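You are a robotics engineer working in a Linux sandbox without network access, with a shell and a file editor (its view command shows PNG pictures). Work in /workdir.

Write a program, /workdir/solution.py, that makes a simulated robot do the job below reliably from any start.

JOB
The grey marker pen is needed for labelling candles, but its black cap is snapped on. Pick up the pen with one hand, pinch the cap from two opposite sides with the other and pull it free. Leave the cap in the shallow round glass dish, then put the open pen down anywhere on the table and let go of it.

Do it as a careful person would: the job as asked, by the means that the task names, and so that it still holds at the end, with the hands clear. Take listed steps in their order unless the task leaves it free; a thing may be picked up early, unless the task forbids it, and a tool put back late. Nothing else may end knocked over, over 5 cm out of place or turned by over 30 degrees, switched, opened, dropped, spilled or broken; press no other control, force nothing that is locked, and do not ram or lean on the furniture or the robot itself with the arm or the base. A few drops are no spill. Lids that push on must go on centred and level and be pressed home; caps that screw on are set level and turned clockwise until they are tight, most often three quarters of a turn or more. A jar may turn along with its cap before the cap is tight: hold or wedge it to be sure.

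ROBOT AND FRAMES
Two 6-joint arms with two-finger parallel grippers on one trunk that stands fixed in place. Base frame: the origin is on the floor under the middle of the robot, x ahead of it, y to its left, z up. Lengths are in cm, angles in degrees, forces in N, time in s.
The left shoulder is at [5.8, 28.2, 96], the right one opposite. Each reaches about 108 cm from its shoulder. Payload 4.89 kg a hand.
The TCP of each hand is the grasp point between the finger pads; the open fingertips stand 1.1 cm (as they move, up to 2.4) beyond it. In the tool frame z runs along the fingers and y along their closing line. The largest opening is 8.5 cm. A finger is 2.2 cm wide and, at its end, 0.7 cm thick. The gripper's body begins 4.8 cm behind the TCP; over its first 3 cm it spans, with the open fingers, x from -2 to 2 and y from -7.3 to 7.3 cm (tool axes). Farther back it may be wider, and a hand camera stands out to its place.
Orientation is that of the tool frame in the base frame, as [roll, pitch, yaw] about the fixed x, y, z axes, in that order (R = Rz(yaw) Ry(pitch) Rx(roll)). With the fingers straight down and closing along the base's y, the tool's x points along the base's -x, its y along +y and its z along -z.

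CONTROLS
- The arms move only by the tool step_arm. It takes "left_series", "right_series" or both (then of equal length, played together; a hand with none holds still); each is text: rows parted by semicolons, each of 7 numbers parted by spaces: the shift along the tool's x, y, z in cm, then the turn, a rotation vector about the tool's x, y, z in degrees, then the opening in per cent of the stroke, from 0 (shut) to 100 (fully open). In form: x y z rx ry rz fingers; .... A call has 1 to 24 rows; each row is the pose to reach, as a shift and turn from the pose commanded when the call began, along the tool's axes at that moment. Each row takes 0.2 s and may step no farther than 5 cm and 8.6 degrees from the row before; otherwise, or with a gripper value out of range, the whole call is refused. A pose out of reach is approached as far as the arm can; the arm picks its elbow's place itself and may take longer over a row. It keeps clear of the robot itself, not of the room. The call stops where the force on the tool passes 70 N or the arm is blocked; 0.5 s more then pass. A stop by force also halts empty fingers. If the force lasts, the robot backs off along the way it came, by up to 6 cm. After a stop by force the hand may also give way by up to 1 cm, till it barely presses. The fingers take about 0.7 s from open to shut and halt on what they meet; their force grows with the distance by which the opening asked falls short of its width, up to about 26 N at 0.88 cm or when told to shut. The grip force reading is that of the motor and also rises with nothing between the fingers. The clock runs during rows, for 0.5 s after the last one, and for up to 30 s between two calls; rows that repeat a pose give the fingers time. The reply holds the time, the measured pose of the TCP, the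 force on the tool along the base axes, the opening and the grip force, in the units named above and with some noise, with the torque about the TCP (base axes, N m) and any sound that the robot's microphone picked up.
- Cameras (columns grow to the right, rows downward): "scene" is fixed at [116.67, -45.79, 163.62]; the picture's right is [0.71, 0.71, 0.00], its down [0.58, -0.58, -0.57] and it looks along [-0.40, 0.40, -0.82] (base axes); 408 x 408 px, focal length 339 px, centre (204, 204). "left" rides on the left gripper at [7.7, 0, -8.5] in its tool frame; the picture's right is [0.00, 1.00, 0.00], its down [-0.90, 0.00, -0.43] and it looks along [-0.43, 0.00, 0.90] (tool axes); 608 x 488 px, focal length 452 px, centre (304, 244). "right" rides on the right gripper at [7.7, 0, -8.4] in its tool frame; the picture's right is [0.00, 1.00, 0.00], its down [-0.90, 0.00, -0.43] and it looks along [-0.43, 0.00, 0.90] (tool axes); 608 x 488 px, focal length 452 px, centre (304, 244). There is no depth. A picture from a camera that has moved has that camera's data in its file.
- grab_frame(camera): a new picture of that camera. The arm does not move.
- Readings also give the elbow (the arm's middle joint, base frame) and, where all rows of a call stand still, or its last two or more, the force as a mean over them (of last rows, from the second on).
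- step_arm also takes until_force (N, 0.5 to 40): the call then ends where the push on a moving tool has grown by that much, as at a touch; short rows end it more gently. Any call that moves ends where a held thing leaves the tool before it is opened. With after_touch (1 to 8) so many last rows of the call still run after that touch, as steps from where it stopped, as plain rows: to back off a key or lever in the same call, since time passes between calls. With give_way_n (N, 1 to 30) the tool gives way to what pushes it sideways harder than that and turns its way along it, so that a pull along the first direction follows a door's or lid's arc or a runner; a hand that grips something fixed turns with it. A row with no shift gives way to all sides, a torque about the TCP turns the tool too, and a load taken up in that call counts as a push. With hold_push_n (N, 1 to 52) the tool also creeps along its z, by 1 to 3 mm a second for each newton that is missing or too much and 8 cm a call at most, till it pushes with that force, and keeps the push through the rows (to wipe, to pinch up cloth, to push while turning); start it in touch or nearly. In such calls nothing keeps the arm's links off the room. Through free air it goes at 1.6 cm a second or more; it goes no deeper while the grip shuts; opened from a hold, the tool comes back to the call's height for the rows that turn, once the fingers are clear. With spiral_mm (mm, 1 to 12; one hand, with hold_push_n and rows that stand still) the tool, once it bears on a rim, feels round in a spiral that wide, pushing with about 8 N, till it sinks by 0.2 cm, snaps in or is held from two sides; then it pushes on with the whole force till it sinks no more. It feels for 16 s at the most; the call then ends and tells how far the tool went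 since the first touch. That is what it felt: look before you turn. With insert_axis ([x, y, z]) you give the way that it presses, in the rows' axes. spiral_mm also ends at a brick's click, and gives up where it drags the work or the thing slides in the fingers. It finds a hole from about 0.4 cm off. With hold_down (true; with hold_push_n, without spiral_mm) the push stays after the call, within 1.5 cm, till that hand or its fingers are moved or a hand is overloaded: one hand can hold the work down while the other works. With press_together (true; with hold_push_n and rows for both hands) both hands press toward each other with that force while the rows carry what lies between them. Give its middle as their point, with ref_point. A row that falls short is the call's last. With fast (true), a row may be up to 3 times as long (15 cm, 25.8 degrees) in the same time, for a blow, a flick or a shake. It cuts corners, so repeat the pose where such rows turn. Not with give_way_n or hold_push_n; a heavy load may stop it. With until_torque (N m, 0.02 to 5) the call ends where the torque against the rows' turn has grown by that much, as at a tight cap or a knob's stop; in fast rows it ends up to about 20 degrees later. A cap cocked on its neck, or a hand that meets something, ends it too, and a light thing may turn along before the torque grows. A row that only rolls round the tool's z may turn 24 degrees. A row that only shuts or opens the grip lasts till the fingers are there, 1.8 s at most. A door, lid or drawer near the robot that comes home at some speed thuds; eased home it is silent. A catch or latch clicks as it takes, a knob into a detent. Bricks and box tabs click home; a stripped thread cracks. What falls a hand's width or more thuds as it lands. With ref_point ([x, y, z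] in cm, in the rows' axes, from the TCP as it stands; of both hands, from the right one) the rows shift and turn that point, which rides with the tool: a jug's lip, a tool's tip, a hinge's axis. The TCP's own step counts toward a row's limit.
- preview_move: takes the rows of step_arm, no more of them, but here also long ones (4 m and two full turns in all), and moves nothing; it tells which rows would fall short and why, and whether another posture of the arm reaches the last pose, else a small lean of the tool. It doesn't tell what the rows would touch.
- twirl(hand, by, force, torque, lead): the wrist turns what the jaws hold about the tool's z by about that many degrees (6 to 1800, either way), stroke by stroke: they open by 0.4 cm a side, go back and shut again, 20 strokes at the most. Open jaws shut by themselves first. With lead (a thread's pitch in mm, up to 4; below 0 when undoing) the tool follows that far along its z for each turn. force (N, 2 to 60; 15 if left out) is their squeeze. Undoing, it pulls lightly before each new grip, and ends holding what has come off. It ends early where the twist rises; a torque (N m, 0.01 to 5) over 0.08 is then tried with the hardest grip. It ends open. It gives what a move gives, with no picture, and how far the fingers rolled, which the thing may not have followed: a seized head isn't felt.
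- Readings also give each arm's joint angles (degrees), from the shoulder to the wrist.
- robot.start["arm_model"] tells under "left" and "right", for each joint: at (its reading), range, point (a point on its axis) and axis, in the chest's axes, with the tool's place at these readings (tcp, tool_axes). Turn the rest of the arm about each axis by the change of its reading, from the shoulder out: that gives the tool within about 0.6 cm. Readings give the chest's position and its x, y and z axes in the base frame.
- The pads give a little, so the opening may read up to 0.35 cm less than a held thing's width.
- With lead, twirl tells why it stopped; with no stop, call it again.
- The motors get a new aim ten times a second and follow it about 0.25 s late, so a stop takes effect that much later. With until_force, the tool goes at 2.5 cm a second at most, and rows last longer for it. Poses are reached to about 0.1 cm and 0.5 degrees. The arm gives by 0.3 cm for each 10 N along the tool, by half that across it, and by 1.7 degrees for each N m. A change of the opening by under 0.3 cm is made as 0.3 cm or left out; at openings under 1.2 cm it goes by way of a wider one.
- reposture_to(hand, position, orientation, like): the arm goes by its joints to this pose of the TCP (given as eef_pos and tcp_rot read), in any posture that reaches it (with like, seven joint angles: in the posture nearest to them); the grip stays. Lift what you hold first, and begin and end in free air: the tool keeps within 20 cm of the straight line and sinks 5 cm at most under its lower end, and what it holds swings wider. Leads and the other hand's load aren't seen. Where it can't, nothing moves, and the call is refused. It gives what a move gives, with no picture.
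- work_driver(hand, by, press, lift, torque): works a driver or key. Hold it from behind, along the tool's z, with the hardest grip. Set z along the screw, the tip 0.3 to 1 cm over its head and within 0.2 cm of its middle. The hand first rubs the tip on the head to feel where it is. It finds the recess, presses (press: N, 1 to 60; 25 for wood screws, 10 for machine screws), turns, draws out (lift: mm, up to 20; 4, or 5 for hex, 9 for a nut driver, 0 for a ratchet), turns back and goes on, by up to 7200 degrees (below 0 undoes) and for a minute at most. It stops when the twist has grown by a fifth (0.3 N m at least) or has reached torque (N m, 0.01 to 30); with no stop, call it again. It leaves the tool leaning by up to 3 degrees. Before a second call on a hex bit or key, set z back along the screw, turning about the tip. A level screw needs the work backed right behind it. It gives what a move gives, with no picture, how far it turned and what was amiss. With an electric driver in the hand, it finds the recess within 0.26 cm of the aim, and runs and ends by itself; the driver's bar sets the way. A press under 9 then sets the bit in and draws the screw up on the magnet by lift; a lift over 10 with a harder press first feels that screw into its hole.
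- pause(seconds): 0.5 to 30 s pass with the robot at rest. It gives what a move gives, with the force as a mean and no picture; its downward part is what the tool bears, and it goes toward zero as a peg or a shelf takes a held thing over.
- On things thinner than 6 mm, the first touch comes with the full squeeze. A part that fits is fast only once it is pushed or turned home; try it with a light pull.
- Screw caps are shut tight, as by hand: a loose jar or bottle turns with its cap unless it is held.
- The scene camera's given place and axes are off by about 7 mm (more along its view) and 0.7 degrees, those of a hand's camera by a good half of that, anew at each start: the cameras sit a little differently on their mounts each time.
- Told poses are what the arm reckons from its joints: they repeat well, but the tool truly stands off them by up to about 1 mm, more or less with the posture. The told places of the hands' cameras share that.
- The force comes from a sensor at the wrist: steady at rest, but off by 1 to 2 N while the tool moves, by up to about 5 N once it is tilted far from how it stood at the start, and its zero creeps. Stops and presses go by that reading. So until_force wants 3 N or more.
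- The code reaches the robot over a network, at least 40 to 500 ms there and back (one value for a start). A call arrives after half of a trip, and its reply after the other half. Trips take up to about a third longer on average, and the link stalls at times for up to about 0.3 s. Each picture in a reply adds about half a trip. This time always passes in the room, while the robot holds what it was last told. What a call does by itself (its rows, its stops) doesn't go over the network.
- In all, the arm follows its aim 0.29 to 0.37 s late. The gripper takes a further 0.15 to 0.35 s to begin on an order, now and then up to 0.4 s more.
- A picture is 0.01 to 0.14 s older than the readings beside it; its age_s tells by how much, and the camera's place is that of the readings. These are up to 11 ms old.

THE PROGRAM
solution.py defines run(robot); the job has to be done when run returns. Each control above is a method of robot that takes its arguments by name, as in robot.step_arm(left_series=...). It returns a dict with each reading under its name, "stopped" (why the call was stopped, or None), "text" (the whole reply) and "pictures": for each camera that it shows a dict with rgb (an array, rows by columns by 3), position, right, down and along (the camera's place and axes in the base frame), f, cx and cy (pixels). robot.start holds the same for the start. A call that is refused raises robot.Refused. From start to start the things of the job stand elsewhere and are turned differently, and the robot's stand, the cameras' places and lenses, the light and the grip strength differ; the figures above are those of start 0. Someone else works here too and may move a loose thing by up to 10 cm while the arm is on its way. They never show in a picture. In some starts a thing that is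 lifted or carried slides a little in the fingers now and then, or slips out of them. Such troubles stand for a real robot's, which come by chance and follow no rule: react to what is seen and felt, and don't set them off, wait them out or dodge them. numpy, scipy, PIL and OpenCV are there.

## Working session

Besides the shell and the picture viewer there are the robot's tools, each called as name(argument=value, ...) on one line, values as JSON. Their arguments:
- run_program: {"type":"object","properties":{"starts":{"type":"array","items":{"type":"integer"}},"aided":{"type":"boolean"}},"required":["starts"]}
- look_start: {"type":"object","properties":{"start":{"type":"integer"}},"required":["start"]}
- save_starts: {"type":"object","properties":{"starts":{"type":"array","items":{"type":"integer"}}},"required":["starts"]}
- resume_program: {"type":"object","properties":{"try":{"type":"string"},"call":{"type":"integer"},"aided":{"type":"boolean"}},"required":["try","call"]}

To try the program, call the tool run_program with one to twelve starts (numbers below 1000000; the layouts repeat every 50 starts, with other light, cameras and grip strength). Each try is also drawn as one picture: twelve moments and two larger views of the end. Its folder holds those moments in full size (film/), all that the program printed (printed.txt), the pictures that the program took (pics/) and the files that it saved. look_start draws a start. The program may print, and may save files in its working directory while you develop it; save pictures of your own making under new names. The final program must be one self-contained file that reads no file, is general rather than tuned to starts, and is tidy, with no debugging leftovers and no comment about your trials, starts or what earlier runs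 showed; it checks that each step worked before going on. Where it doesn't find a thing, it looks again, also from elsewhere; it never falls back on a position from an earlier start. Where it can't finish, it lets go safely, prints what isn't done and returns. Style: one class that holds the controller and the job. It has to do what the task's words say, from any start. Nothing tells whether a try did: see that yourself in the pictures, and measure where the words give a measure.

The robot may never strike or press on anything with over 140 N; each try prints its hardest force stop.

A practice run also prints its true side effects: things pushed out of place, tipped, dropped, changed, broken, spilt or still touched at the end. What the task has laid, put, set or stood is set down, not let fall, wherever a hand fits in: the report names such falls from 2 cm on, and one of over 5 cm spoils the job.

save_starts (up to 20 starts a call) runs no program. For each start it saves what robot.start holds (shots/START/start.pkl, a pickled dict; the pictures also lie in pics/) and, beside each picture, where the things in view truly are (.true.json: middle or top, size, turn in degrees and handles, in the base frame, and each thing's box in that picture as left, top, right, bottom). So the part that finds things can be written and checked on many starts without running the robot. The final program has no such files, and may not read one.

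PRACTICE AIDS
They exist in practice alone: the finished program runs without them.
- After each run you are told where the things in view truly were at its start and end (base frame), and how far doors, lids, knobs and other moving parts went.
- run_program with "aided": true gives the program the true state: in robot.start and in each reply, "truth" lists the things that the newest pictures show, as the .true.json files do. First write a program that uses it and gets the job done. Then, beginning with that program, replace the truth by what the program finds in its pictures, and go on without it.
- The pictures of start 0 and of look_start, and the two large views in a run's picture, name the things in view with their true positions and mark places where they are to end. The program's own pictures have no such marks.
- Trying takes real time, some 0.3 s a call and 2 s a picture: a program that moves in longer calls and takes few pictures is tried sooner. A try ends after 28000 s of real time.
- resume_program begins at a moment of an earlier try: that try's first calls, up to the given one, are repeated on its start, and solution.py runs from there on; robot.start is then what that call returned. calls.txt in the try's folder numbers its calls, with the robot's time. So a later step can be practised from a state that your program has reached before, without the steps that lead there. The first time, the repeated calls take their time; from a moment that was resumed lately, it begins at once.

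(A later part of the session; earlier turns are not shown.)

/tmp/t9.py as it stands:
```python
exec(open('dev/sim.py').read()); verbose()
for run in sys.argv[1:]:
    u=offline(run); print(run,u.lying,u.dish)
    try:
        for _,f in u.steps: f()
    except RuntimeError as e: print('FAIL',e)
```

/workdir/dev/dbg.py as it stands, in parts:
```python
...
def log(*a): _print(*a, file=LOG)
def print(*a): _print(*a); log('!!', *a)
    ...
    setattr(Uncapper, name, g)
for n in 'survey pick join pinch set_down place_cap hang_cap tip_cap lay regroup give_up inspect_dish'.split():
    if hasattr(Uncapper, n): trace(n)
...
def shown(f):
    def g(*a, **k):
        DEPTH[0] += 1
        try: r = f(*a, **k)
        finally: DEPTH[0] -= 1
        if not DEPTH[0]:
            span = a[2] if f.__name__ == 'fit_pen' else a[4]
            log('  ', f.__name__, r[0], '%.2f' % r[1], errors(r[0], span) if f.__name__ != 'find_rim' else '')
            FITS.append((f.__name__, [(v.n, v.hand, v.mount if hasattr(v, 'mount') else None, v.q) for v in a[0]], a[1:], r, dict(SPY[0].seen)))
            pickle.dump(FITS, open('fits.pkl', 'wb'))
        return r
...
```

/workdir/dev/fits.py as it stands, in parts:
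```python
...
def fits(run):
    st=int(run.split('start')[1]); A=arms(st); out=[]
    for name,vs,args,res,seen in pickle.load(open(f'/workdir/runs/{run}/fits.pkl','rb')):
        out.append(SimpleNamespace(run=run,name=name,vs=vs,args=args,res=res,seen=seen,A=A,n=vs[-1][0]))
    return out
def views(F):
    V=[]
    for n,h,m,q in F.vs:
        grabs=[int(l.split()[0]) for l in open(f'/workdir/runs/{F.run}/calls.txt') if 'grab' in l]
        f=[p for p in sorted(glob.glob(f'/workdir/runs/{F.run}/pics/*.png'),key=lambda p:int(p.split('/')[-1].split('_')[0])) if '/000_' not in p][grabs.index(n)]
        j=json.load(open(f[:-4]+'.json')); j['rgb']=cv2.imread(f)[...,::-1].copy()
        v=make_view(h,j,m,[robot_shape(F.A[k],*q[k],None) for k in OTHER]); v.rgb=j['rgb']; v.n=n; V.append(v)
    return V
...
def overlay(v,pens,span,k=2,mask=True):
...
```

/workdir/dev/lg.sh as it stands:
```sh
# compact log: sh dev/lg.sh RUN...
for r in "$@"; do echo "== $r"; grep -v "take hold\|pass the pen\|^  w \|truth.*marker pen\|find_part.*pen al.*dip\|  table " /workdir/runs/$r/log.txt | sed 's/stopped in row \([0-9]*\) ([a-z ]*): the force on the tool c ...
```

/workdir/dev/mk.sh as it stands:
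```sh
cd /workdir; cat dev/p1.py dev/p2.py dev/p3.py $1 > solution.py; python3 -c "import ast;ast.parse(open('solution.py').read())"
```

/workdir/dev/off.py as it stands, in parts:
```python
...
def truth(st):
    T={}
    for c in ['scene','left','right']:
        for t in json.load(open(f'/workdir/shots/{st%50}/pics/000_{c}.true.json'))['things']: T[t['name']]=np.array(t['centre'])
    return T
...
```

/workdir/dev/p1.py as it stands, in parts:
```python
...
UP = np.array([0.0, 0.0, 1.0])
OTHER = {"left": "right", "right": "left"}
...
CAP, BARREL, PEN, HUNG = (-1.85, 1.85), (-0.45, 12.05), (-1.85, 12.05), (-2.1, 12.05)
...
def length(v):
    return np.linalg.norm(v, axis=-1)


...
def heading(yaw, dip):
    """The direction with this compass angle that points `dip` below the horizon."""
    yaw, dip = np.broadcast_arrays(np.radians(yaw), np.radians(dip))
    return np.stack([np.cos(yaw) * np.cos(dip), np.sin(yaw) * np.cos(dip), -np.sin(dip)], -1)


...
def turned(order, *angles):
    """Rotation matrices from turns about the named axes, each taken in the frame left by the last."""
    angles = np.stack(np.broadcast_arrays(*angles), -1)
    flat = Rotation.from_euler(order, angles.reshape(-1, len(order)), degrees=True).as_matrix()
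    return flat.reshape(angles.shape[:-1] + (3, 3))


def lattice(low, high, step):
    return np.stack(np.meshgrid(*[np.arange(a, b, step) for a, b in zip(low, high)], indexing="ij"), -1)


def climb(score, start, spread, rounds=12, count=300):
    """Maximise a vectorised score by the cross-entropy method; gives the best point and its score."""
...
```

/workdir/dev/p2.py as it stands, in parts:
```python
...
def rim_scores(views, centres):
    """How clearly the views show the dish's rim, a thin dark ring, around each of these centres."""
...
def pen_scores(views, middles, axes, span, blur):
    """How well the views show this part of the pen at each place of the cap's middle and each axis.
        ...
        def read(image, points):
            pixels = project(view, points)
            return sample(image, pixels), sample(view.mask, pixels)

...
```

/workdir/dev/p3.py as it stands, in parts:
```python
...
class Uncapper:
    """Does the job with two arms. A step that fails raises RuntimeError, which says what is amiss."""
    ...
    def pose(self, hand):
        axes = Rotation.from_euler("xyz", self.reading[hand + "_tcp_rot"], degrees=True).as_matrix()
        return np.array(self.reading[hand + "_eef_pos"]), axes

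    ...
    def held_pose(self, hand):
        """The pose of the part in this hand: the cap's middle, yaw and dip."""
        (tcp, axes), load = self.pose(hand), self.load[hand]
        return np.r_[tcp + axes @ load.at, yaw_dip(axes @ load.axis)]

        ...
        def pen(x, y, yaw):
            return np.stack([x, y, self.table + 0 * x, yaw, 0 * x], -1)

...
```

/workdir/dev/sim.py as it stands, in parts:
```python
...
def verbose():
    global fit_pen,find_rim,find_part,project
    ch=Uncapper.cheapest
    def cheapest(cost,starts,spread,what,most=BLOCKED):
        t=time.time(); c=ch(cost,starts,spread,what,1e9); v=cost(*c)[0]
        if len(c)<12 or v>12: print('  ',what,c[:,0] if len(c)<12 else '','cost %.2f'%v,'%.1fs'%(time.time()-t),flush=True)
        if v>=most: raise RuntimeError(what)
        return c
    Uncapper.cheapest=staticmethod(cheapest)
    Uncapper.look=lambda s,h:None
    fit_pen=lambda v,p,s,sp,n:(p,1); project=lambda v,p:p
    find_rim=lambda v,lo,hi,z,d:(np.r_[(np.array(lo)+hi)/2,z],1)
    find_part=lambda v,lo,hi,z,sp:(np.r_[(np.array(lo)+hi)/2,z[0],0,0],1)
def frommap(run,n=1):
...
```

```bash
cd /workdir && sed -i "s/hang_cap tip_cap lay/hang_cap thread tip_cap lay/" dev/dbg.py && sed -i 's/span = a\[2\] if f.__name__ == .fit_pen. else a\[4\]/span = a[2] if f.__name__ == "fit_pen" else a[4]/; s/a\[1:\], r, dict/a[1:5], r, dict/' dev/dbg.py && cat >> dev/dbg.py <<'EOF'
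_sight = Uncapper.sight_seat
def sight_seat(s, hand):
    old = s.pose(hand)[0] + s.held_pose(OTHER[hand])[:3] - s.held_pose(hand)[:3]; r = _sight(s, hand); log('   sight', r, 'moved', (r - old) @ turned('ZY', *s.held_pose(hand)[3:])); return r
Uncapper.sight_seat = sight_seat
EOF
sh dev/mk.sh dev/dbg.py && sed -i "s/find_part=lambda v,lo,hi,z,sp:/Uncapper.sight_seat=lambda s,h:s.pose(h)[0]+s.held_pose(OTHER[h])[:3]-s.held_pose(h)[:3]; Uncapper.thread=lambda s,h,a:(s.straight(h,s.sight_seat(h)),True)[1]\n    find_part=lambda v,lo,hi,z,sp,b:/" dev/sim.py && python3 /tmp/t9.py 012_start1 013_start13 2>&1 | tail -22
```

```text
   look closely [-13.82  18.58  41.82  18.65   4.24] cost 8.71 0.7s
   pass the pen [  94.05   26.05   94.3  -122.56   -5.47   10.75    6.99] cost 9.32 2.2s
   look closely [37.86 23.23 14.65 10.69  6.97] cost 6.46 0.6s
   take hold [11.63 -0.    0.05 -0.  ] cost 1.04 0.3s
   lay the open pen down [ 90.69  26.34 -92.08  -0.  ] cost 1.13 1.0s
   look closely [22.09 25.65 33.15 11.09  1.05] cost 2.69 0.6s
013_start13 {(-1.85, 12.05): array([ 92.,   8.,  85., -90.,   0.])} [105.   -24.9   77.25]
   set the cap in the dish [104.16 -26.45 -37.84  32.48  13.82] cost 9.18 1.2s
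   take hold [-19.38   0.11  -1.59  -0.03] cost 2.42 0.3s
   take hold [26.91 -0.2  -1.51 -0.05] cost 3.45 0.3s
   take hold [-17.18   0.11  -8.7   -0.03] cost 3.60 0.3s
   take hold [10.08 -0.17  2.45 -0.06] cost 2.61 0.3s
   look closely [-48.22  23.56  25.35  10.92  -7.97] cost 5.66 0.6s
   take hold [-19.23   0.11  -1.07  -0.03] cost 2.01 0.3s
   pass the pen [ 78.14  22.1   79.59 -17.2   -0.33 -30.85   2.62] cost 5.54 2.2s
   look closely [27.71 27.12 43.8  11.16 -1.97] cost 5.26 0.6s
   take hold [11.28 -0.    0.   -0.  ] cost 0.73 0.3s
   set the cap in the dish [104.16 -26.45 -37.73  32.43  13.79] cost 8.74 1.4s
   set the cap in the dish [104.16 -26.45 -37.73  32.43  13.79] cost 8.74 1.4s
   look closely [ 4.82 23.13 20.42 13.16  1.7 ] cost 6.20 0.6s
   lay the open pen down [ 80.35  26.4  -86.98  -0.  ] cost 1.59 1.0s
   look closely [-22.09  24.99  32.98  10.9   -2.53] cost 2.93 0.6s
```

run_program(starts=[6,9,4,2,7,21], aided=true)

```text
start 6: the program ran to its end; ended at 674 s after 376 calls; force stops 0; side effects: marker/cap was dropped, not set down; marker was dropped, not set down; picture: runs/033_start6/film.png
truly, at the start (base frame, cm): marker pen middle [102.0, 2.2, 85.0], turned 0.0 degrees; glass dish middle [120.5, -2.2, 76.7], turned 165.0 degrees; round scale tare key middle [86.4, -27.7, 77.8], slid to -0.0 (shut 0.0, open 0.1); round scale power key middle [86.2, -36.2, 77.8], slid to -0.0 (shut 0.0, open 0.1)
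truly, at the end (base frame, cm): marker pen middle [95.5, 21.7, 76.5], turned 99.0 degrees; glass dish middle [120.5, -2.2, 76.7], turned 165.0 degrees; shallow plastic cup middle [86.8, -57.1, 77.1], turned -90.0 degrees; round scale power key middle [86.2, -36.2, 77.8], slid to -0.0 (shut 0.0, open 0.1)
truly, parts that move: round scale tare key slides from 0 (shut) to 1 (open) mm: -0 at the start, -0 to -0 on the way, -0 at the end; round scale power key slides from 0 (shut) to 1 (open) mm: -0 at the start, -0 to -0 on the way, -0 at the end; thermometer trigger slides from 0 (shut) to 5 (open) mm: -0 at the start, -0 to -0 on the way, -0 at the end
Setback: the pen has slipped from the left hand.
Setback: the pen is not where it was.
Setback: the pen has been moved.
Setback: the pen is not to be seen in the right hand.
Setback: the pen is not to be seen in the right hand.
Setback: the pen is not to be seen in the right hand.
Setback: the pen is not to be seen in the right hand.
Setback: the pen is not to be seen in the right hand.
Setback: the pen is not to be seen in the right hand.
Setback: the pen is not to be seen in the right hand.
Setback: the pen has slipped from the left hand.
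Setback: there is no room or reach to take hold.
Setback: the pen has been moved.
Setback: the pen has been moved.
Not done: the cap is not pulled off; the cap is not in the dish; the open pen is not put down.
end calls 376 t 673 cpu 206

start 9: the program ran to its end; ended at 444 s after 204 calls; force stops 0; side effects: none; picture: runs/033_start9/film.png
truly, at the start (base frame, cm): marker pen middle [102.0, 2.2, 85.0], turned 0.0 degrees; glass dish middle [119.0, -0.2, 76.7], turned -135.0 degrees; round scale tare key middle [86.4, -27.7, 77.8], slid to -0.0 (shut 0.0, open 0.1); round scale power key middle [86.2, -36.2, 77.8], slid to -0.0 (shut 0.0, open 0.1); round scale middle [92.7, -32.1, 76.9], turned -92.0 degrees
truly, at the end (base frame, cm): marker pen middle [90.2, 21.0, 76.5], turned 1.0 degrees; glass dish middle [119.0, -0.2, 76.7], turned -135.0 degrees; bar spoon middle [97.1, -48.9, 88.8], turned -116.0 degrees; shallow plastic cup middle [86.8, -57.1, 77.1], turned -90.0 degrees; round scale power key middle [86.2, -36.2, 77.8], slid to -0.0 (shut 0.0, open 0.1)
truly, parts that move: round scale tare key slides from 0 (shut) to 1 (open) mm: -0 at the start, -0 to -0 on the way, -0 at the end; round scale power key slides from 0 (shut) to 1 (open) mm: -0 at the start, -0 to -0 on the way, -0 at the end; thermometer trigger slides from 0 (shut) to 5 (open) mm: -0 at the start, -0 to -0 on the way, -0 at the end
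end calls 204 t 443 cpu 85

start 4: the program ran to its end; ended at 982 s after 520 calls; force stops 0; side effects: marker is still touched; picture: runs/033_start4/film.png
truly, at the start (base frame, cm): marker pen middle [102.0, 7.2, 85.0], turned 0.0 degrees; glass dish middle [122.3, -15.7, 76.7], turned -99.0 degrees
truly, at the end (base frame, cm): marker pen middle [90.7, 25.1, 95.0], turned -35.0 degrees; glass dish middle [122.3, -15.7, 76.7], turned -99.0 degrees; candle middle [102.0, 8.0, 80.3], turned -90.0 degrees; small clear jar middle [113.2, 21.2, 80.3], turned -90.0 degrees; wooden pot middle [111.1, 33.4, 79.0], turned -90.0 degrees; tall steel jug middle [95.7, -8.6, 82.1], turned -29.0 degrees; white candle jar middle [121.4, 18.5, 81.1], turned -90.0 degrees; wick holder middle [110.6, -9.7, 86.5], turned -78.0 degrees; grey candle jar middle [110.5, -9.5, 81.1], turned -90.0 degrees; hot plate cord middle [119.2, 50.4, 76.8]
truly, parts that move: round scale power key slides from 0 (shut) to 1 (open) mm: -0 at the start, -0 to -0 on the way, -0 at the end; round scale tare key slides from 0 (shut) to 1 (open) mm: -0 at the start, -0 to -0 on the way, -0 at the end; thermometer trigger slides from 0 (shut) to 5 (open) mm: -0 at the start, -0 to -0 on the way, -0 at the end
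Setback: the pen has slipped from the right hand.
Setback: there is no room or reach to take hold.
Setback: the dish is not to be seen.
Setback: the dish is not to be seen.
Setback: the dish is not to be seen.
Setback: the dish is not to be seen.
Setback: the dish is not to be seen.
Not done: the cap is not in the dish; the open pen is not put down.
end calls 520 t 980 cpu 135

start 2: the program ran to its end; ended at 366 s after 199 calls; force stops 0; side effects: none; picture: runs/033_start2/film.png
truly, at the start (base frame, cm): marker pen middle [92.0, 2.2, 85.0], turned 0.0 degrees; glass dish middle [106.1, -3.2, 76.7], turned 0.0 degrees; bar spoon middle [87.1, -48.9, 88.8], turned -116.0 degrees; round scale power key middle [76.2, -36.2, 77.8], slid to -0.0 (shut 0.0, open 0.1); round scale tare key middle [76.4, -27.7, 77.8], slid to -0.0 (shut 0.0, open 0.1); round scale middle [82.7, -32.1, 76.9], turned -92.0 degrees; small steel jug middle [86.1, -54.2, 81.1], turned 67.0 degrees; marker cap middle [91.9, 8.0, 85.0], turned 0.0 degrees; shallow plastic cup middle [76.8, -57.1, 77.1], turned -90.0 degrees; tall steel jug middle [85.7, -13.6, 82.1], turned -29.0 degrees; card stand middle [97.0, -29.8, 77.7], turned -34.0 degrees; wick holder middle [99.6, -53.8, 86.5], turned -128.0 degrees; glass beaker middle [98.6, -45.4, 79.6], turned -80.0 degrees; candle middle [92.0, 3.0, 80.3], turned -90.0 degrees; wooden pot middle [101.1, 28.4, 79.0], turned -90.0 degrees; wick middle [99.2, -54.4, 84.2], turned -90.0 degrees
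truly, at the end (base frame, cm): marker pen middle [83.8, 25.8, 76.5], turned 42.0 degrees; glass dish middle [106.1, -3.2, 76.7], turned 0.0 degrees; bar spoon middle [87.1, -48.9, 88.8], turned -116.0 degrees; shallow plastic cup middle [76.8, -57.1, 77.1], turned -90.0 degrees; round scale power key middle [76.2, -36.2, 77.8], slid to -0.0 (shut 0.0, open 0.1); small steel jug middle [86.1, -54.2, 81.1], turned 67.0 degrees; round scale tare key middle [76.4, -27.7, 77.8], slid to -0.0 (shut 0.0, open 0.1); round scale middle [82.7, -32.1, 76.9], turned -92.0 degrees; wick holder middle [99.6, -53.8, 86.5], turned -128.0 degrees
truly, parts that move: round scale power key slides from 0 (shut) to 1 (open) mm: -0 at the start, -0 to -0 on the way, -0 at the end; round scale tare key slides from 0 (shut) to 1 (open) mm: -0 at the start, -0 to -0 on the way, -0 at the end; thermometer trigger slides from 0 (shut) to 5 (open) mm: -0 at the start, -0 to -0 on the way, -0 at the end
end calls 199 t 366 cpu 100

start 7: the program ran to its end; ended at 506 s after 244 calls; force stops 0; side effects: none; picture: runs/033_start7/film.png
truly, at the start (base frame, cm): marker pen middle [97.0, 2.2, 85.0], turned 0.0 degrees; glass dish middle [110.0, -0.9, 76.7], turned -128.0 degrees; round scale tare key middle [81.4, -27.7, 77.8], slid to -0.0 (shut 0.0, open 0.1); round scale power key middle [81.2, -36.2, 77.8], slid to -0.0 (shut 0.0, open 0.1); bar spoon middle [92.1, -48.9, 88.8], turned -116.0 degrees; round scale middle [87.7, -32.1, 76.9], turned -92.0 degrees; tall steel jug middle [90.7, -13.6, 82.1], turned -29.0 degrees; marker cap middle [96.9, 8.0, 85.0], turned 0.0 degrees; shallow plastic cup middle [81.8, -57.1, 77.1], turned -90.0 degrees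; small steel jug middle [91.1, -54.2, 81.1], turned 67.0 degrees
truly, at the end (base frame, cm): marker pen middle [87.2, 19.2, 76.5], turned -25.0 degrees; glass dish middle [110.0, -0.9, 76.7], turned -128.0 degrees; bar spoon middle [92.1, -48.9, 88.8], turned -116.0 degrees; shallow plastic cup middle [81.8, -57.1, 77.1], turned -90.0 degrees; round scale power key middle [81.2, -36.2, 77.8], slid to -0.0 (shut 0.0, open 0.1); small steel jug middle [91.1, -54.2, 81.1], turned 67.0 degrees
truly, parts that move: round scale tare key slides from 0 (shut) to 1 (open) mm: -0 at the start, -0 to -0 on the way, -0 at the end; round scale power key slides from 0 (shut) to 1 (open) mm: -0 at the start, -0 to -0 on the way, -0 at the end; thermometer trigger slides from 0 (shut) to 5 (open) mm: -0 at the start, -0 to -0 on the way, -0 at the end
end calls 244 t 506 cpu 104

start 21: the program ran to its end; ended at 342 s after 156 calls; force stops 0; side effects: none; picture: runs/033_start21/film.png
truly, at the start (base frame, cm): marker pen middle [92.0, 2.2, 85.0], turned 0.0 degrees; glass dish middle [105.0, -24.9, 76.7], turned -90.0 degrees; round scale tare key middle [76.4, -27.7, 77.8], slid to -0.0 (shut 0.0, open 0.1); round scale power key middle [76.2, -36.2, 77.8], slid to -0.0 (shut 0.0, open 0.1); round scale middle [82.7, -32.1, 76.9], turned -92.0 degrees; tall steel jug middle [85.7, -13.6, 82.1], turned -29.0 degrees; marker cap middle [91.9, 8.0, 85.0], turned 0.0 degrees; wooden pot middle [101.1, 28.4, 79.0], turned -90.0 degrees; candle middle [92.0, 3.0, 80.3], turned -90.0 degrees; small steel jug middle [86.1, -54.2, 81.1], turned 67.0 degrees; card stand middle [97.0, -29.8, 77.7], turned -34.0 degrees; small clear jar middle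 [103.2, 16.2, 80.3], turned -90.0 degrees; wick holder middle [100.6, -14.7, 86.5], turned -78.0 degrees
truly, at the end (base frame, cm): marker pen middle [80.1, 21.5, 76.5], turned 0.0 degrees; glass dish middle [105.0, -24.9, 76.7], turned -90.0 degrees; shallow plastic cup middle [76.8, -57.1, 77.1], turned -90.0 degrees; round scale power key middle [76.2, -36.2, 77.8], slid to -0.0 (shut 0.0, open 0.1); small steel jug middle [86.1, -54.2, 81.1], turned 67.0 degrees; round scale tare key middle [76.4, -27.7, 77.8], slid to -0.0 (shut 0.0, open 0.1); round scale middle [82.7, -32.1, 76.9], turned -92.0 degrees; wick holder middle [99.6, -53.8, 86.5], turned -128.0 degrees
truly, parts that move: round scale tare key slides from 0 (shut) to 1 (open) mm: -0 at the start, -0 to -0 on the way, -0 at the end; round scale power key slides from 0 (shut) to 1 (open) mm: -0 at the start, -0 to -0 on the way, -0 at the end; thermometer trigger slides from 0 (shut) to 5 (open) mm: -0 at the start, -0 to -0 on the way, -0 at the end
end calls 156 t 341 cpu 82
```

```bash
cd /workdir && W=135 N=75 sh dev/lg.sh 033_start6 | grep -v "regroup\|plan set the cap"
```

```text
== 033_start6
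[0 t=0] survey the pen
 truth 5 glass dish [120.5 -2.2 76.7] 165.0 0
 truth 28 marker cap [101.9 8. 85. ] 0.0 90
 find_rim [120.58 -2.32 77.21] 0.59 
[99 t=142] pick right the pen 10.6
 fit_pen [102.11 8.06 85.07 -90.34 -0.1 ] 0.87 | pen al -0.06 ac 0.11 yaw -0 dip -0 | cap al -0.06 ac 0.22
 fit_pen [102.37 7.54 84.64 -90.13 -0.02] 0.72 | pen al 0.46 ac 0.50 yaw -0 dip -0 | cap al 0.46 ac 0.59
[107 t=156] pinch right
[111 t=164] join right -0.45
 truth 115 marker cap [88.4 29.4 85.1] 22.0 92
 fit_pen [ 88.56 29.19 85.15 -69.36 -1.65] 0.74 | pen al 0.26 ac 0.02 yaw -1 dip 0 | cap al 0.25 ac 0.09
[118 t=182] pinch left
[126 t=199] join left 10.4
 >> 127 left stopped in row 13 (left hand): the held thing left the tool; the comma ['heard: thud, thud'] [95.95, 26.04, 96.82] F [0.0,
!! Setback: the pen has slipped from the left hand.
[128 t=211] pick right the pen 10.6
 truth 132 marker cap [104.4 29.8 76.5] 144.0 90
 fit_pen [ 104.45 29.91 76.27 -126.75 -0.07] 0.52 | pen al -0.10 ac 0.22 yaw 179 dip -0 | cap al -0.12 ac 0.23
!! Setback: the pen is not where it was.
[139 t=230] survey the pen
 find_rim [120.64 -2.32 77.14] 0.51 
[239 t=377] pick left the pen 10.6
 fit_pen [ 104.56 29.88 76.31 -127.14 0.04] 0.79 | pen al -0.14 ac 0.22 yaw 179 dip 0 | cap al -0.16 ac 0.21
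 fit_pen [ 104.02 30.01 75.97 -126.05 0. ] 0.47 | pen al 0.08 ac 0.61 yaw 180 dip 0 | cap al 0.05 ac 0.68
!! Setback: the pen has been moved.
[249 t=396] pick left the pen 10.6
 fit_pen [ 104.56 29.87 76.34 -127.12 0.29] 0.78 | pen al -0.13 ac 0.22 yaw 179 dip 0 | cap al -0.15 ac 0.19
 fit_pen [ 104.38 29.84 76.89 -126.05 -0. ] 0.64 | pen al -0.00 ac 0.40 yaw 180 dip -0 | cap al -0.02 ac 0.39
[257 t=408] pinch left
[261 t=416] join left 6.6
 truth 266 marker cap [ 84.2 -18.2 97.7] -178.0 95
 fit_pen [ 84.23 -18.33 97.88 84.27 -5.33] 0.80 | pen al -0.17 ac 0.14 yaw -8 dip -0 | cap al -0.11 ac 0.20
[269 t=443] pinch right
[277 t=460] join right -0.45
 truth 282 marker cap [87.5 25.4 86.7] -174.0 92
 fit_pen [ 87.49 25.16 86.83 -81.55 -1.53] 0.64 | pen al 0.28 ac 0.02 yaw -178 dip 0 | cap al 0.24 ac 0.13
 fit_pen [ 87.49 25.16 86.83 -81.51 -1.55] 0.64 | pen al 0.28 ac 0.02 yaw -178 dip 0 | cap al 0.24 ac 0.13
!! Setback: the pen is not to be seen in the right hand.
[284 t=480] join right -0.45
 fit_pen [ 87.44 25.17 86.89 -81.2 -1.54] 0.63 | pen al 0.28 ac 0.09 yaw -177 dip 0 | cap al 0.24 ac 0.19
 fit_pen [ 87.42 25.17 86.92 -81.03 -1.39] 0.63 | pen al 0.27 ac 0.10 yaw -177 dip 1 | cap al 0.23 ac 0.22
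!! Setback: the pen is not to be seen in the right hand.
[290 t=492] join right -0.45
 truth 294 marker cap [87.5 25.4 87. ] -174.0 92
 fit_pen [ 87.54 25.16 87.1 -80.99 -1.52] 0.63 | pen al 0.27 ac 0.06 yaw -177 dip 0 | cap al 0.25 ac 0.09
 fit_pen [ 87.57 25.15 87.09 -81.22 -1.49] 0.63 | pen al 0.28 ac 0.07 yaw -177 dip 1 | cap al 0.26 ac 0.09
!! Setback: the pen is not to be seen in the right hand.
[296 t=505] join right -0.45
 fit_pen [ 87.49 25.22 87.04 -81.06 -1.89] 0.64 | pen al 0.32 ac 0.05 yaw -177 dip 0 | cap al 0.28 ac 0.14
 fit_pen [ 87.5 25.22 87.04 -81.11 -1.86] 0.64 | pen al 0.32 ac 0.05 yaw -177 dip 0 | cap al 0.28 ac 0.14
!! Setback: the pen is not to be seen in the right hand.
[302 t=517] join right -0.45
 fit_pen [ 87.51 25.23 87.22 -81.13 -1.11] 0.63 | pen al 0.21 ac 0.08 yaw -178 dip -0 | cap al 0.27 ac 0.12
 fit_pen [ 87.46 25.49 87.22 -81.12 -1.25] 0.60 | pen al -0.05 ac 0.08 yaw -178 dip -0 | cap al 0.00 ac 0.12
!! Setback: the pen is not to be seen in the right hand.
[308 t=529] join right -0.45
 fit_pen [ 87.46 25.16 87.1 -80.76 -1.52] 0.63 | pen al 0.38 ac 0.06 yaw -178 dip 0 | cap al 0.35 ac 0.09
 fit_pen [ 87.46 25.17 87.12 -80.68 -1.45] 0.63 | pen al 0.37 ac 0.07 yaw -178 dip 1 | cap al 0.34 ac 0.11
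```

```bash
cd /workdir && W=135 N=50 sh dev/lg.sh 033_start4 | grep -v "regroup\|plan set the cap"; for s in 9 2 7 21; do echo == $s; grep -h "sight\|thread\|heard\|find_part.*cap al\|plan tip\|find_rim\|inspect_dish" runs/033_start$s/log.txt | sed 's/  */ /g' | cut -c1-110; done
```

```text
== 033_start4
[0 t=0] survey the pen
 truth 5 glass dish [122.3 -15.7 76.7] -99.0 0
 truth 28 marker cap [101.9 13. 85. ] 0.0 90
 find_rim [122.31 -15.61 77.25] 0.49 
[99 t=175] pick right the pen 10.6
 fit_pen [102.07 13.18 84.95 -90.25 0. ] 0.89 | pen al -0.18 ac 0.07 yaw -0 dip 0 | cap al -0.18 ac 0.17
 fit_pen [101.9 13.06 85.13 -90.53 -0.22] 0.76 | pen al -0.06 ac 0.22 yaw -1 dip -0 | cap al -0.06 ac 0.13
[107 t=194] pinch right
[111 t=203] join right -0.45
 >> 112 right stopped in row 9 (right hand): the held thing left the tool; the comma ['heard: thud'] [89.68, 20.26, 85.62] F [-0.9, -4.
!! Setback: the pen has slipped from the right hand.
[113 t=213] pick right the pen 10.6
 truth 116 marker cap [100.1 31.6 76.5] -11.0 90
 fit_pen [ 86.41 32.09 84.79 -44.4 0.03] 0.40 | pen al -7.53 ac 9.37 yaw 57 dip 0 | cap al -10.13 ac 12.40
 fit_pen [ 100.33 31.8 76.34 -101.76 0.53] 0.88 | pen al -0.24 ac 0.24 yaw -1 dip 1 | cap al -0.24 ac 0.25
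[130 t=252] pick left the pen -0.45
 fit_pen [ 100.33 31.57 76.34 -101.86 0.01] 0.82 | pen al -0.03 ac 0.21 yaw -1 dip 0 | cap al -0.02 ac 0.28
 fit_pen [ 100.35 31.75 76.23 -101.87 0.01] 0.80 | pen al -0.21 ac 0.30 yaw -1 dip 0 | cap al -0.20 ac 0.35
[138 t=272] pinch left
[142 t=281] join left 10.4
 truth 147 marker cap [95.9 28.6 94.2] -36.0 96
 fit_pen [ 96.11 28.63 94.18 -132.49 -5.87] 0.77 | pen al -0.14 ac 0.04 yaw -6 dip 0 | cap al -0.17 ac 0.14
[150 t=306] pinch right
 >> 154 left None ['heard: pop'] [98.95, 32.86, 95.8] F [-0.2, 0.4, 0.7] w 1.04 1.04
[154 t=316] hang_cap left
[154 t=316] thread left
 truth 155 marker cap [98.9 31.9 93.7] -36.0 96
 sight [96.16 29.55 96.26] moved [-0.12 0.14 0.05]
 truth 159 marker cap [97.2 29.7 94. ] -36.0 96
 sight [96.32 29.65 96.27] moved [-0.18 0.03 0.01]
 >> 160 left touch[] [96.07, 29.49, 96.29] F [0.8, 0.9, 0.8] w 1.04 1.04
[166 t=344] tip_cap
 plan tip the cap into the dish [122.45 -15.64 19.19 2.91 3.75 28.94 42.05 0.32] cost 7.5
 truth 169 marker cap [120.4 -16.1 85.7] -55.0 115
 find_rim [122.39 -15.67 77.25] 0.32 
[169 t=355] inspect_dish left
 plan look closely [-28.71 21.32 49.17 28.05 9.9 ] cost 15.5
 find_rim [122.3 -15.68 77.25] 0.25 
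 find_rim [122.19 -15.62 77.25] 0.29 
 find_rim [122.11 -15.54 77.25] 0.27 
[185 t=387] survey
 truth 210 marker cap [120.5 -16.1 85.4] -45.0 120
 find_rim [102.05 7.98 76.86] 0.18 
!! Setback: the dish is not to be seen.
== 9
 find_rim [119.11 -0.19 77.01] 0.56 
 >> 138 left None ['heard: pop'] [97.44, 27.03, 96.63] F [0.6, 0.5, 0.8] w 1.06 0.99
[138 t=272] thread left
 sight [94.86 23.61 96.87] moved [-0.21 -0.03 -0.01]
 sight [94.91 23.72 96.85] moved [-0.12 -0.03 -0.01]
 plan tip the cap into the dish [118.84 0.12 14.32 -8.47 6.13 33.35 39.96 1.16] cost 24.3
 find_rim [119.4 -0.14 77.01] 0.30 
[154 t=320] inspect_dish left
 find_rim [119.14 -0.39 77.01] 0.40 
[168 t=356] inspect_dish right
 find_rim [119.17 -0.17 77.01] 0.44 
 find_part [ 117.51 -0.05 76.5 -165.16 -0.02] 0.81 | cap al -0.25 ac 0.51 yaw 179 dip -0
== 2
 find_rim [106.28 -3.3 77.17] 0.61 
 >> 137 left None ['heard: pop'] [86.96, 24.79, 97.2] F [-0.4, -0.4, 0.7] w 1.08 1.04
[137 t=234] thread left
 sight [84.38 21.23 97.47] moved [-0.12 -0.06 0. ]
 sight [84.34 21.15 97.49] moved [ 0.09 -0. 0. ]
 plan tip the cap into the dish [107.33 -3.28 0.44 18.23 4.14 33.25 43.98 0.13] cost 13.9
 find_rim [106.33 -3.23 77.17] 0.26 
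[151 t=265] inspect_dish left
 find_rim [106.19 -3.22 77.17] 0.60 
[165 t=293] inspect_dish right
 find_rim [106.24 -3.25 77.17] 0.51 
 find_part [104.78 -3.31 77.36 177.11 -0. ] 0.89 | cap al 0.02 ac 0.26 yaw -88 dip -0
== 7
 find_rim [110.08 -0.92 77.21] 0.57 
 >> 138 left None ['heard: pop'] [94.13, 28.31, 95.23] F [-1.4, 0.7, -1.3] w 1.07 1.04
[138 t=257] thread left
 sight [91.29 24.96 95.47] moved [-0.15 -0.06 -0.01]
 sight [91.13 24.72 95.5 ] moved [0.3 0.03 0.01]
[144 t=270] thread left
 sight [91.2 24.78 95.23] moved [-0.12 -0.03 -0.01]
[148 t=278] thread left
 sight [91.11 24.77 95.76] moved [0.03 0.03 0.01]
[152 t=285] thread left
 sight [91.13 24.55 95.07] moved [-0.03 -0. 0. ]
[156 t=291] thread left
 sight [90.89 24.65 96.02] moved [ 0.06 -0.06 -0.01]
[160 t=298] thread left
 sight [90.92 24.42 95.59] moved [-0. 0.06 0.01]
 sight [91.08 24.6 95.57] moved [-0.24 -0. 0. ]
 plan tip the cap into the dish [111.26 -1.08 7.66 13.45 4.57 33.75 44.07 0.18] cost 14.8
 find_rim [99.2 4.97 77.21] 0.39 
 plan tip the cap into the dish [100.76 7.33 -18.53 0.73 2.33 27.21 43.98 -0.03] cost 19.7
 find_rim [102.74 -1.33 77.21] 0.19 
[178 t=350] inspect_dish left
 find_rim [110.07 -1.01 77.21] 0.47 
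 find_rim [110.19 -0.96 77.21] 0.64 
 plan tip the cap into the dish [111.43 -1.51 3.27 -17.56 3.32 32.86 44.09 0.21] cost 14.0
 find_rim [110.13 -0.95 77.21] 0.26 
[194 t=390] inspect_dish left
 find_rim [110.07 -0.87 77.21] 0.52 
[208 t=421] inspect_dish right
 find_rim [110.03 -0.83 77.21] 0.60 
 find_part [ 108.92 -2.39 77.03 -158.35 -0.01] 0.69 | cap al 0.11 ac 0.07 yaw -177 dip -0
== 21
 find_rim [105. -24.71 77.34] 0.66 
 >> 124 right None ['heard: pop'] [70.99, 23.57, 81.51] F [-0.6, -3.6, -0.8] w 1.04 1.24
 find_rim [104.95 -24.69 77.34] 0.61 
[133 t=275] inspect_dish right
 find_rim [105.03 -24.73 77.34] 0.64 
 find_part [103.96 -25.52 77.1 -38.12 0.11] 0.96 | cap al -0.07 ac 0.20 yaw -0 dip 0
```

```bash
cd /workdir && W=150 N=200 sh dev/lg.sh 033_start6 | grep -v "regroup\|plan set the cap" | tail -32; grep -h "left the tool" runs/0[23]*/log.txt | cut -c1-220
```

```text
!! Setback: the pen is not to be seen in the right hand.
[308 t=529] join right -0.45
 fit_pen [ 87.46 25.16 87.1 -80.76 -1.52] 0.63 | pen al 0.38 ac 0.06 yaw -178 dip 0 | cap al 0.35 ac 0.09
 fit_pen [ 87.46 25.17 87.12 -80.68 -1.45] 0.63 | pen al 0.37 ac 0.07 yaw -178 dip 1 | cap al 0.34 ac 0.11
!! Setback: the pen is not to be seen in the right hand.
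[314 t=541] join right -0.45
 fit_pen [ 87.51 25.18 87.16 -80.54 -1.17] 0.63 | pen al 0.25 ac 0.04 yaw -178 dip 1 | cap al 0.23 ac 0.15
 fit_pen [ 87.51 25.2 87.19 -80.46 -1.13] 0.63 | pen al 0.23 ac 0.03 yaw -177 dip 1 | cap al 0.21 ac 0.19
!! Setback: the pen is not to be seen in the right hand.
[320 t=553] join right -0.45
 fit_pen [ 87.49 25.2 87.09 -80.52 -1.62] 0.65 | pen al 0.24 ac 0.12 yaw -178 dip 0 | cap al 0.30 ac 0.19
 fit_pen [ 87.5 25.2 87.07 -80.75 -1.58] 0.65 | pen al 0.25 ac 0.10 yaw -178 dip 0 | cap al 0.31 ac 0.17
[327 t=569] pinch left
[335 t=587] join left 10.4
 >> 336 left stopped in row 10 (left hand): the held thing left the tool; the comma [] [91.13, 16.14, 94.56] F [0.7, -0.1, 0.9] w 0.0 2.57
!! Setback: the pen has slipped from the left hand.
[337 t=598] pick right the pen 10.6
 truth 341 marker cap [89.7 20.8 76.6] 99.0 90
 fit_pen [ 88.97 20.38 77.56 -116.4 -0.01] 0.24 | pen al 9.88 ac 5.36 yaw -125 dip -0 | cap al 0.70 ac 1.07
 plan look closely [-34.15 21.83 -33.67 12.36 0.31] cost 12.2
 fit_pen [89.71 20.81 76.56 8.03 -0.36] 0.69 | pen al -0.06 ac 0.12 yaw -1 dip -0 | cap al 0.01 ac 0.04
[356 t=639] pick left the pen 10.6
 fit_pen [89.75 20.78 76.26 8.58 -0.26] 0.73 | pen al -0.02 ac 0.22 yaw -0 dip -0 | cap al 0.05 ac 0.34
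 fit_pen [90.48 21.29 75.66 8.03 0.22] 0.39 | pen al 0.77 ac 0.91 yaw -1 dip 0 | cap al 0.84 ac 1.01
!! Setback: the pen has been moved.
[365 t=656] pick left the pen 10.6
 fit_pen [89.77 20.68 76.56 8.75 0.03] 0.75 | pen al -0.02 ac 0.14 yaw -0 dip 0 | cap al 0.05 ac 0.13
 fit_pen [90.74 20.84 75.61 8.54 0.33] 0.51 | pen al 0.97 ac 0.93 yaw -0 dip 0 | cap al 1.04 ac 0.99
!! Setback: the pen has been moved.
[373 t=667] give_up
!! Not done: the cap is not pulled off; the cap is not in the dish; the open pen is not put down.
!! end calls 376 t 673 cpu 206
    >> 126 left stopped in row 10 (left hand): the held thing left the tool; the comma ['heard: thud'] [94.51, 23.91, 94.07] F [0.3, 0.9, 0.1] w 0.0 2.64
    >> 112 right stopped in row 9 (right hand): the held thing left the tool; the comma ['heard: thud'] [89.68, 20.26, 85.62] F [-0.9, -4.1, 3.9] w 8.52 0.0
    >> 127 left stopped in row 13 (left hand): the held thing left the tool; the comma ['heard: thud, thud'] [95.95, 26.04, 96.82] F [0.0, 0.4, -0.1] w 0.0 2.57
    >> 336 left stopped in row 10 (left hand): the held thing left the tool; the comma [] [91.13, 16.14, 94.56] F [0.7, -0.1, 0.9] w 0.0 2.57
```

View /workdir/runs/033_start6/film.png

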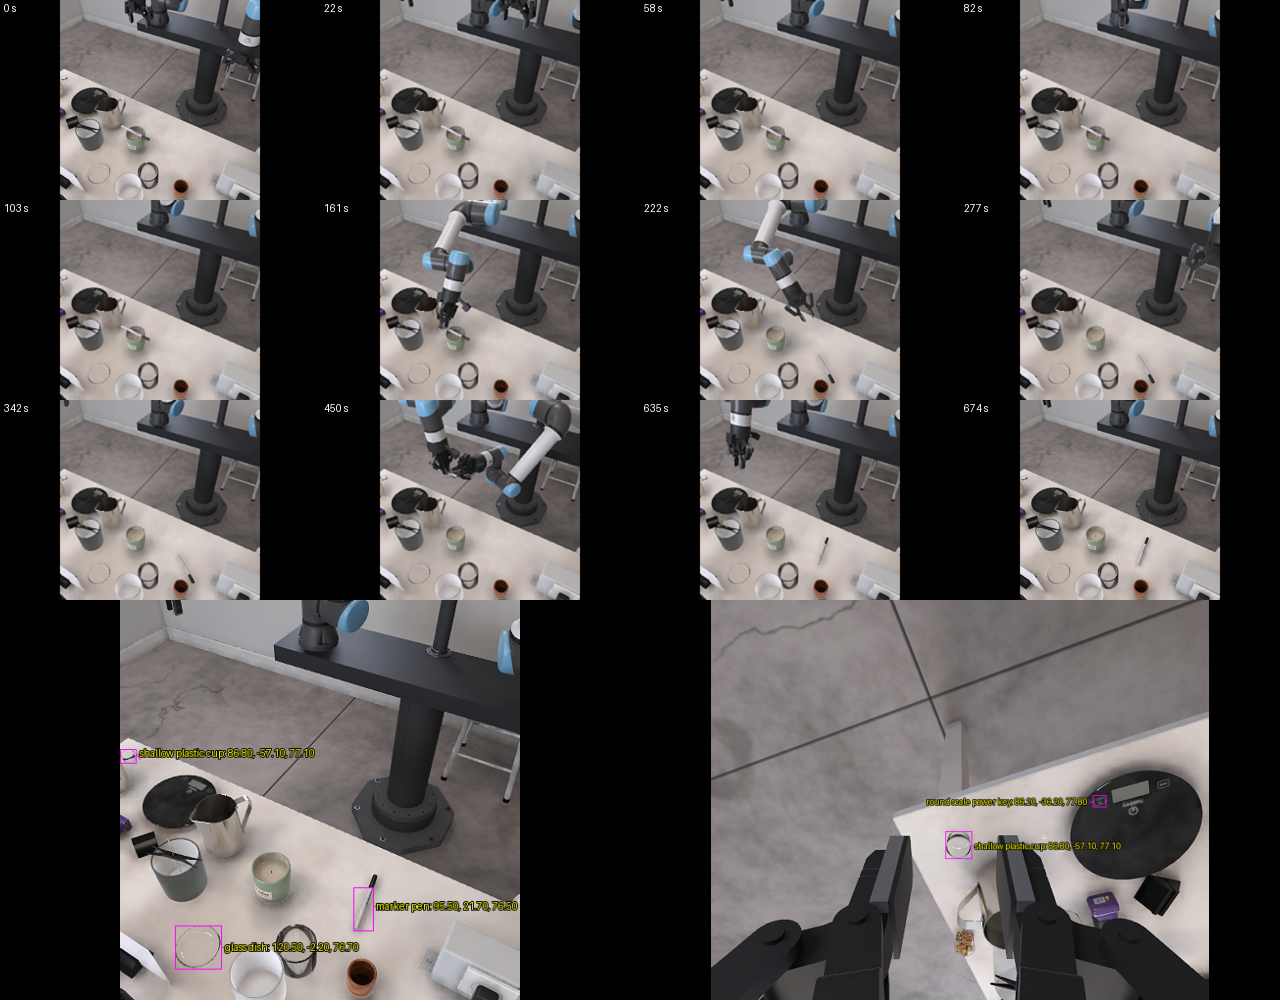

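```bash
cd /workdir && cat > /tmp/v.py <<'EOF'
exec(open('dev/fits.py').read())
rng=np.random.default_rng(1)
for run in sys.argv[1:]:
  D=truth(int(run.split('start')[1]))['glass dish']+[0,0,.55]
  for f in fits(run):
    if f.name=='find_rim' and len(f.vs)<=2:
        V=views(f); loc=lambda c:climb(lambda c:rim_scores(V,c),c,(0.4,0.4,0),6,150)
        c,s=loc(D); neg=[]
        for k in range(14):
            p=D+rng.uniform(3,10)*heading(rng.uniform(0,360),0); neg.append(loc(p)[1])
        print(run,f.n,'rim',len(V),V[0].hand,'%.2f'%s,'err %.2f'%length(c-D),'neg',np.sort(neg)[-4:])
    if f.name=='fit_pen' and len(f.vs)==1:
        V=views(f); pen,span=f.args[:2]; ax=heading(*pen[3:])
        def loc(p):
            M=p+lattice((-.3,-.3),(.31,.31),.1).reshape(-1,2)@np.array([ax,np.cross(ax,UP)]); return pen_scores(V,M,ax+0*M,span,.2).max()
        neg=[loc(pen[:3]+rng.uniform(2,10)*heading(rng.uniform(0,360),0)) for k in range(20)]
        print(run,f.n,'pen old %.2f'%f.res[1],'loc %.2f'%loc(pen[:3]),'neg',np.sort(neg)[-4:])
EOF
(python3 /tmp/v.py 033_start6 033_start4 033_start9 026_start0 > /tmp/o1 2>&1 & python3 /tmp/v.py 033_start2 033_start7 033_start21 026_start1 > /tmp/o2 2>&1; wait); cat /tmp/o1 /tmp/o2; grep -h find_part runs/033_start[64]/log.txt | cut -c1-120
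```

```text
033_start6 107 pen old 0.72 loc 0.74 neg [0.31 0.35 0.39 0.45]
033_start6 248 pen old 0.47 loc 0.54 neg [0.13 0.14 0.27 0.31]
033_start6 257 pen old 0.64 loc 0.63 neg [0.23 0.23 0.25 0.34]
033_start6 364 pen old 0.39 loc 0.40 neg [0.15 0.17 0.18 0.2 ]
033_start6 373 pen old 0.51 loc 0.47 neg [0.17 0.24 0.26 0.28]
033_start4 107 pen old 0.76 loc 0.75 neg [0.34 0.34 0.39 0.49]
033_start4 138 pen old 0.80 loc 0.84 neg [0.08 0.09 0.18 0.2 ]
033_start4 169 rim 1 right 0.32 err 0.09 neg [0.11 0.11 0.12 0.15]
033_start4 175 rim 2 left 0.25 err 0.02 neg [0.08 0.08 0.08 0.11]
033_start4 180 rim 2 left 0.29 err 0.13 neg [0.09 0.09 0.1  0.11]
033_start4 185 rim 2 left 0.27 err 0.24 neg [0.08 0.08 0.1  0.1 ]
033_start4 238 rim 1 right 0.31 err 0.11 neg [0.12 0.12 0.12 0.13]
033_start4 244 rim 2 left 0.26 err 0.06 neg [0.09 0.09 0.09 0.1 ]
033_start4 249 rim 2 left 0.25 err 0.27 neg [0.08 0.1  0.1  0.11]
033_start4 254 rim 2 left 0.26 err 0.22 neg [0.08 0.09 0.1  0.13]
033_start4 307 rim 1 right 0.26 err 0.18 neg [0.11 0.14 0.14 0.15]
033_start4 313 rim 2 left 0.24 err 0.28 neg [0.09 0.09 0.09 0.09]
033_start4 318 rim 2 left 0.26 err 0.14 neg [0.1 0.1 0.1 0.1]
033_start4 323 rim 2 left 0.26 err 0.04 neg [0.1  0.1  0.11 0.11]
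033_start4 376 rim 1 right 0.27 err 0.18 neg [0.12 0.12 0.13 0.14]
033_start4 382 rim 2 left 0.23 err 0.28 neg [0.11 0.12 0.12 0.12]
033_start4 387 rim 2 left 0.24 err 0.04 neg [0.09 0.09 0.11 0.11]
033_start4 392 rim 2 left 0.25 err 0.04 neg [0.1  0.11 0.11 0.11]
033_start4 445 rim 1 right 0.26 err 0.17 neg [0.11 0.13 0.13 0.15]
033_start4 451 rim 2 left 0.26 err 0.05 neg [0.11 0.11 0.12 0.12]
033_start4 456 rim 2 left 0.25 err 0.10 neg [0.09 0.09 0.12 0.12]
033_start4 461 rim 2 left 0.25 err 0.08 neg [0.09 0.09 0.09 0.11]
033_start9 107 pen old 0.75 loc 0.74 neg [0.42 0.43 0.43 0.45]
033_start9 154 rim 1 right 0.31 err 0.17 neg [0.08 0.13 0.13 0.13]
033_start9 160 rim 2 left 0.44 err 0.10 neg [0.12 0.12 0.13 0.13]
033_start9 174 rim 2 right 0.55 err 0.05 neg [0.09 0.1  0.13 0.15]
026_start0 107 pen old 0.75 loc 0.76 neg [0.3  0.41 0.43 0.45]
026_start0 149 rim 1 right 0.19 err 0.16 neg [0.11 0.12 0.13 0.14]
026_start0 153 rim 2 right 0.37 err 0.53 neg [0.07 0.08 0.08 0.09]
026_start0 155 rim 1 right 0.16 err 0.15 neg [0.1  0.1  0.11 0.13]
026_start0 159 rim 2 right 0.39 err 0.48 neg [0.11 0.11 0.14 0.24]
026_start0 161 rim 1 right 0.20 err 0.16 neg [0.11 0.12 0.13 0.14]
026_start0 165 rim 2 right 0.36 err 0.49 neg [0.08 0.09 0.09 0.18]
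026_start0 167 rim 1 right 0.17 err 0.19 neg [0.09 0.09 0.11 0.14]
026_start0 172 rim 2 right 0.37 err 0.50 neg [0.1  0.16 0.34 0.36]
026_start0 175 rim 1 right 0.21 err 0.12 neg [0.1  0.11 0.12 0.14]
026_start0 185 rim 2 right 0.63 err 0.10 neg [0.12 0.14 0.14 0.15]
033_start2 107 pen old 0.73 loc 0.74 neg [0.31 0.33 0.33 0.48]
033_start2 151 rim 1 right 0.27 err 0.17 neg [0.11 0.11 0.14 0.14]
033_start2 157 rim 2 left 0.62 err 0.04 neg [0.09 0.09 0.11 0.13]
033_start2 169 rim 2 right 0.56 err 0.14 neg [0.15 0.15 0.16 0.16]
033_start7 107 pen old 0.75 loc 0.75 neg [0.35 0.38 0.38 0.39]
033_start7 174 rim 1 right 0.31 err 0.17 neg [0.08 0.09 0.09 0.1 ]
033_start7 178 rim 1 right 0.15 err 0.32 neg [0.12 0.13 0.14 0.15]
033_start7 184 rim 2 left 0.48 err 0.10 neg [0.08 0.09 0.12 0.24]
033_start7 189 rim 2 left 0.67 err 0.19 neg [0.1  0.11 0.62 0.65]
033_start7 194 rim 1 right 0.25 err 0.08 neg [0.08 0.08 0.09 0.09]
033_start7 200 rim 2 left 0.52 err 0.13 neg [0.1  0.1  0.11 0.11]
033_start7 214 rim 2 right 0.61 err 0.06 neg [0.12 0.13 0.15 0.43]
033_start21 108 pen old 0.71 loc 0.72 neg [0.33 0.33 0.41 0.42]
033_start21 127 rim 1 right 0.59 err 0.21 neg [0.16 0.16 0.16 0.17]
033_start21 140 rim 2 right 0.57 err 0.18 neg [0.11 0.12 0.13 0.55]
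026_start1 107 pen old 0.76 loc 0.74 neg [0.3  0.35 0.42 0.43]
026_start1 148 rim 1 right 0.27 err 0.22 neg [0.07 0.09 0.09 0.11]
026_start1 158 rim 2 right 0.58 err 0.06 neg [0.12 0.13 0.13 0.15]
   find_part [101.89  13.08  85.09 -89.12  -0.  ] 0.73  | pen al -0.08 ac 0.10 yaw 1 dip -0
   find_part [ 100.31   31.72   76.38 -101.81   -0.  ] 1.01  | pen al -0.16 ac 0.15 yaw -1 dip -0 | cap al -0.15 ac 0.22
   find_part [101.92   7.92  85.15 -89.44  -0.01] 0.79  | pen al 0.08 ac 0.16 yaw 1 dip -0
   find_part [79.7  12.61 76.66 89.88 -0.  ] 0.44  | pen al -6.84 ac 21.17 yaw 36 dip -0 | cap al -17.25 ac 24.66
   find_part [ 104.38   29.77   76.58 -129.21   -0.  ] 0.78  | pen al 0.06 ac 0.21 yaw 177 dip -0
   find_part [89.8  20.77 76.55  4.26  0.02] 0.76  | pen al 0.05 ac 0.50 yaw -5 dip 0 | cap al 0.10 ac 0.06
```

```bash
cd /workdir && cat > /tmp/v.py <<'EOF'
exec(open('dev/fits.py').read())
F={f.n:f for f in fits('033_start6') if f.name=='fit_pen'}; print(list(F)); ims=[]
for n in (134,364): 
    for v in views(F[n]): ims.append(overlay(v,[(F[n].args[0] if n==364 else F[n].res[0],(0,0,255))],PEN,1))
cv2.imwrite('/tmp/m.png',np.hstack(ims))
EOF
python3 /tmp/v.py
```

```text
[104, 107, 117, 134, 245, 248, 254, 257, 268, 284, 290, 296, 302, 308, 314, 320, 326, 343, 354, 361, 364, 370, 373]
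```

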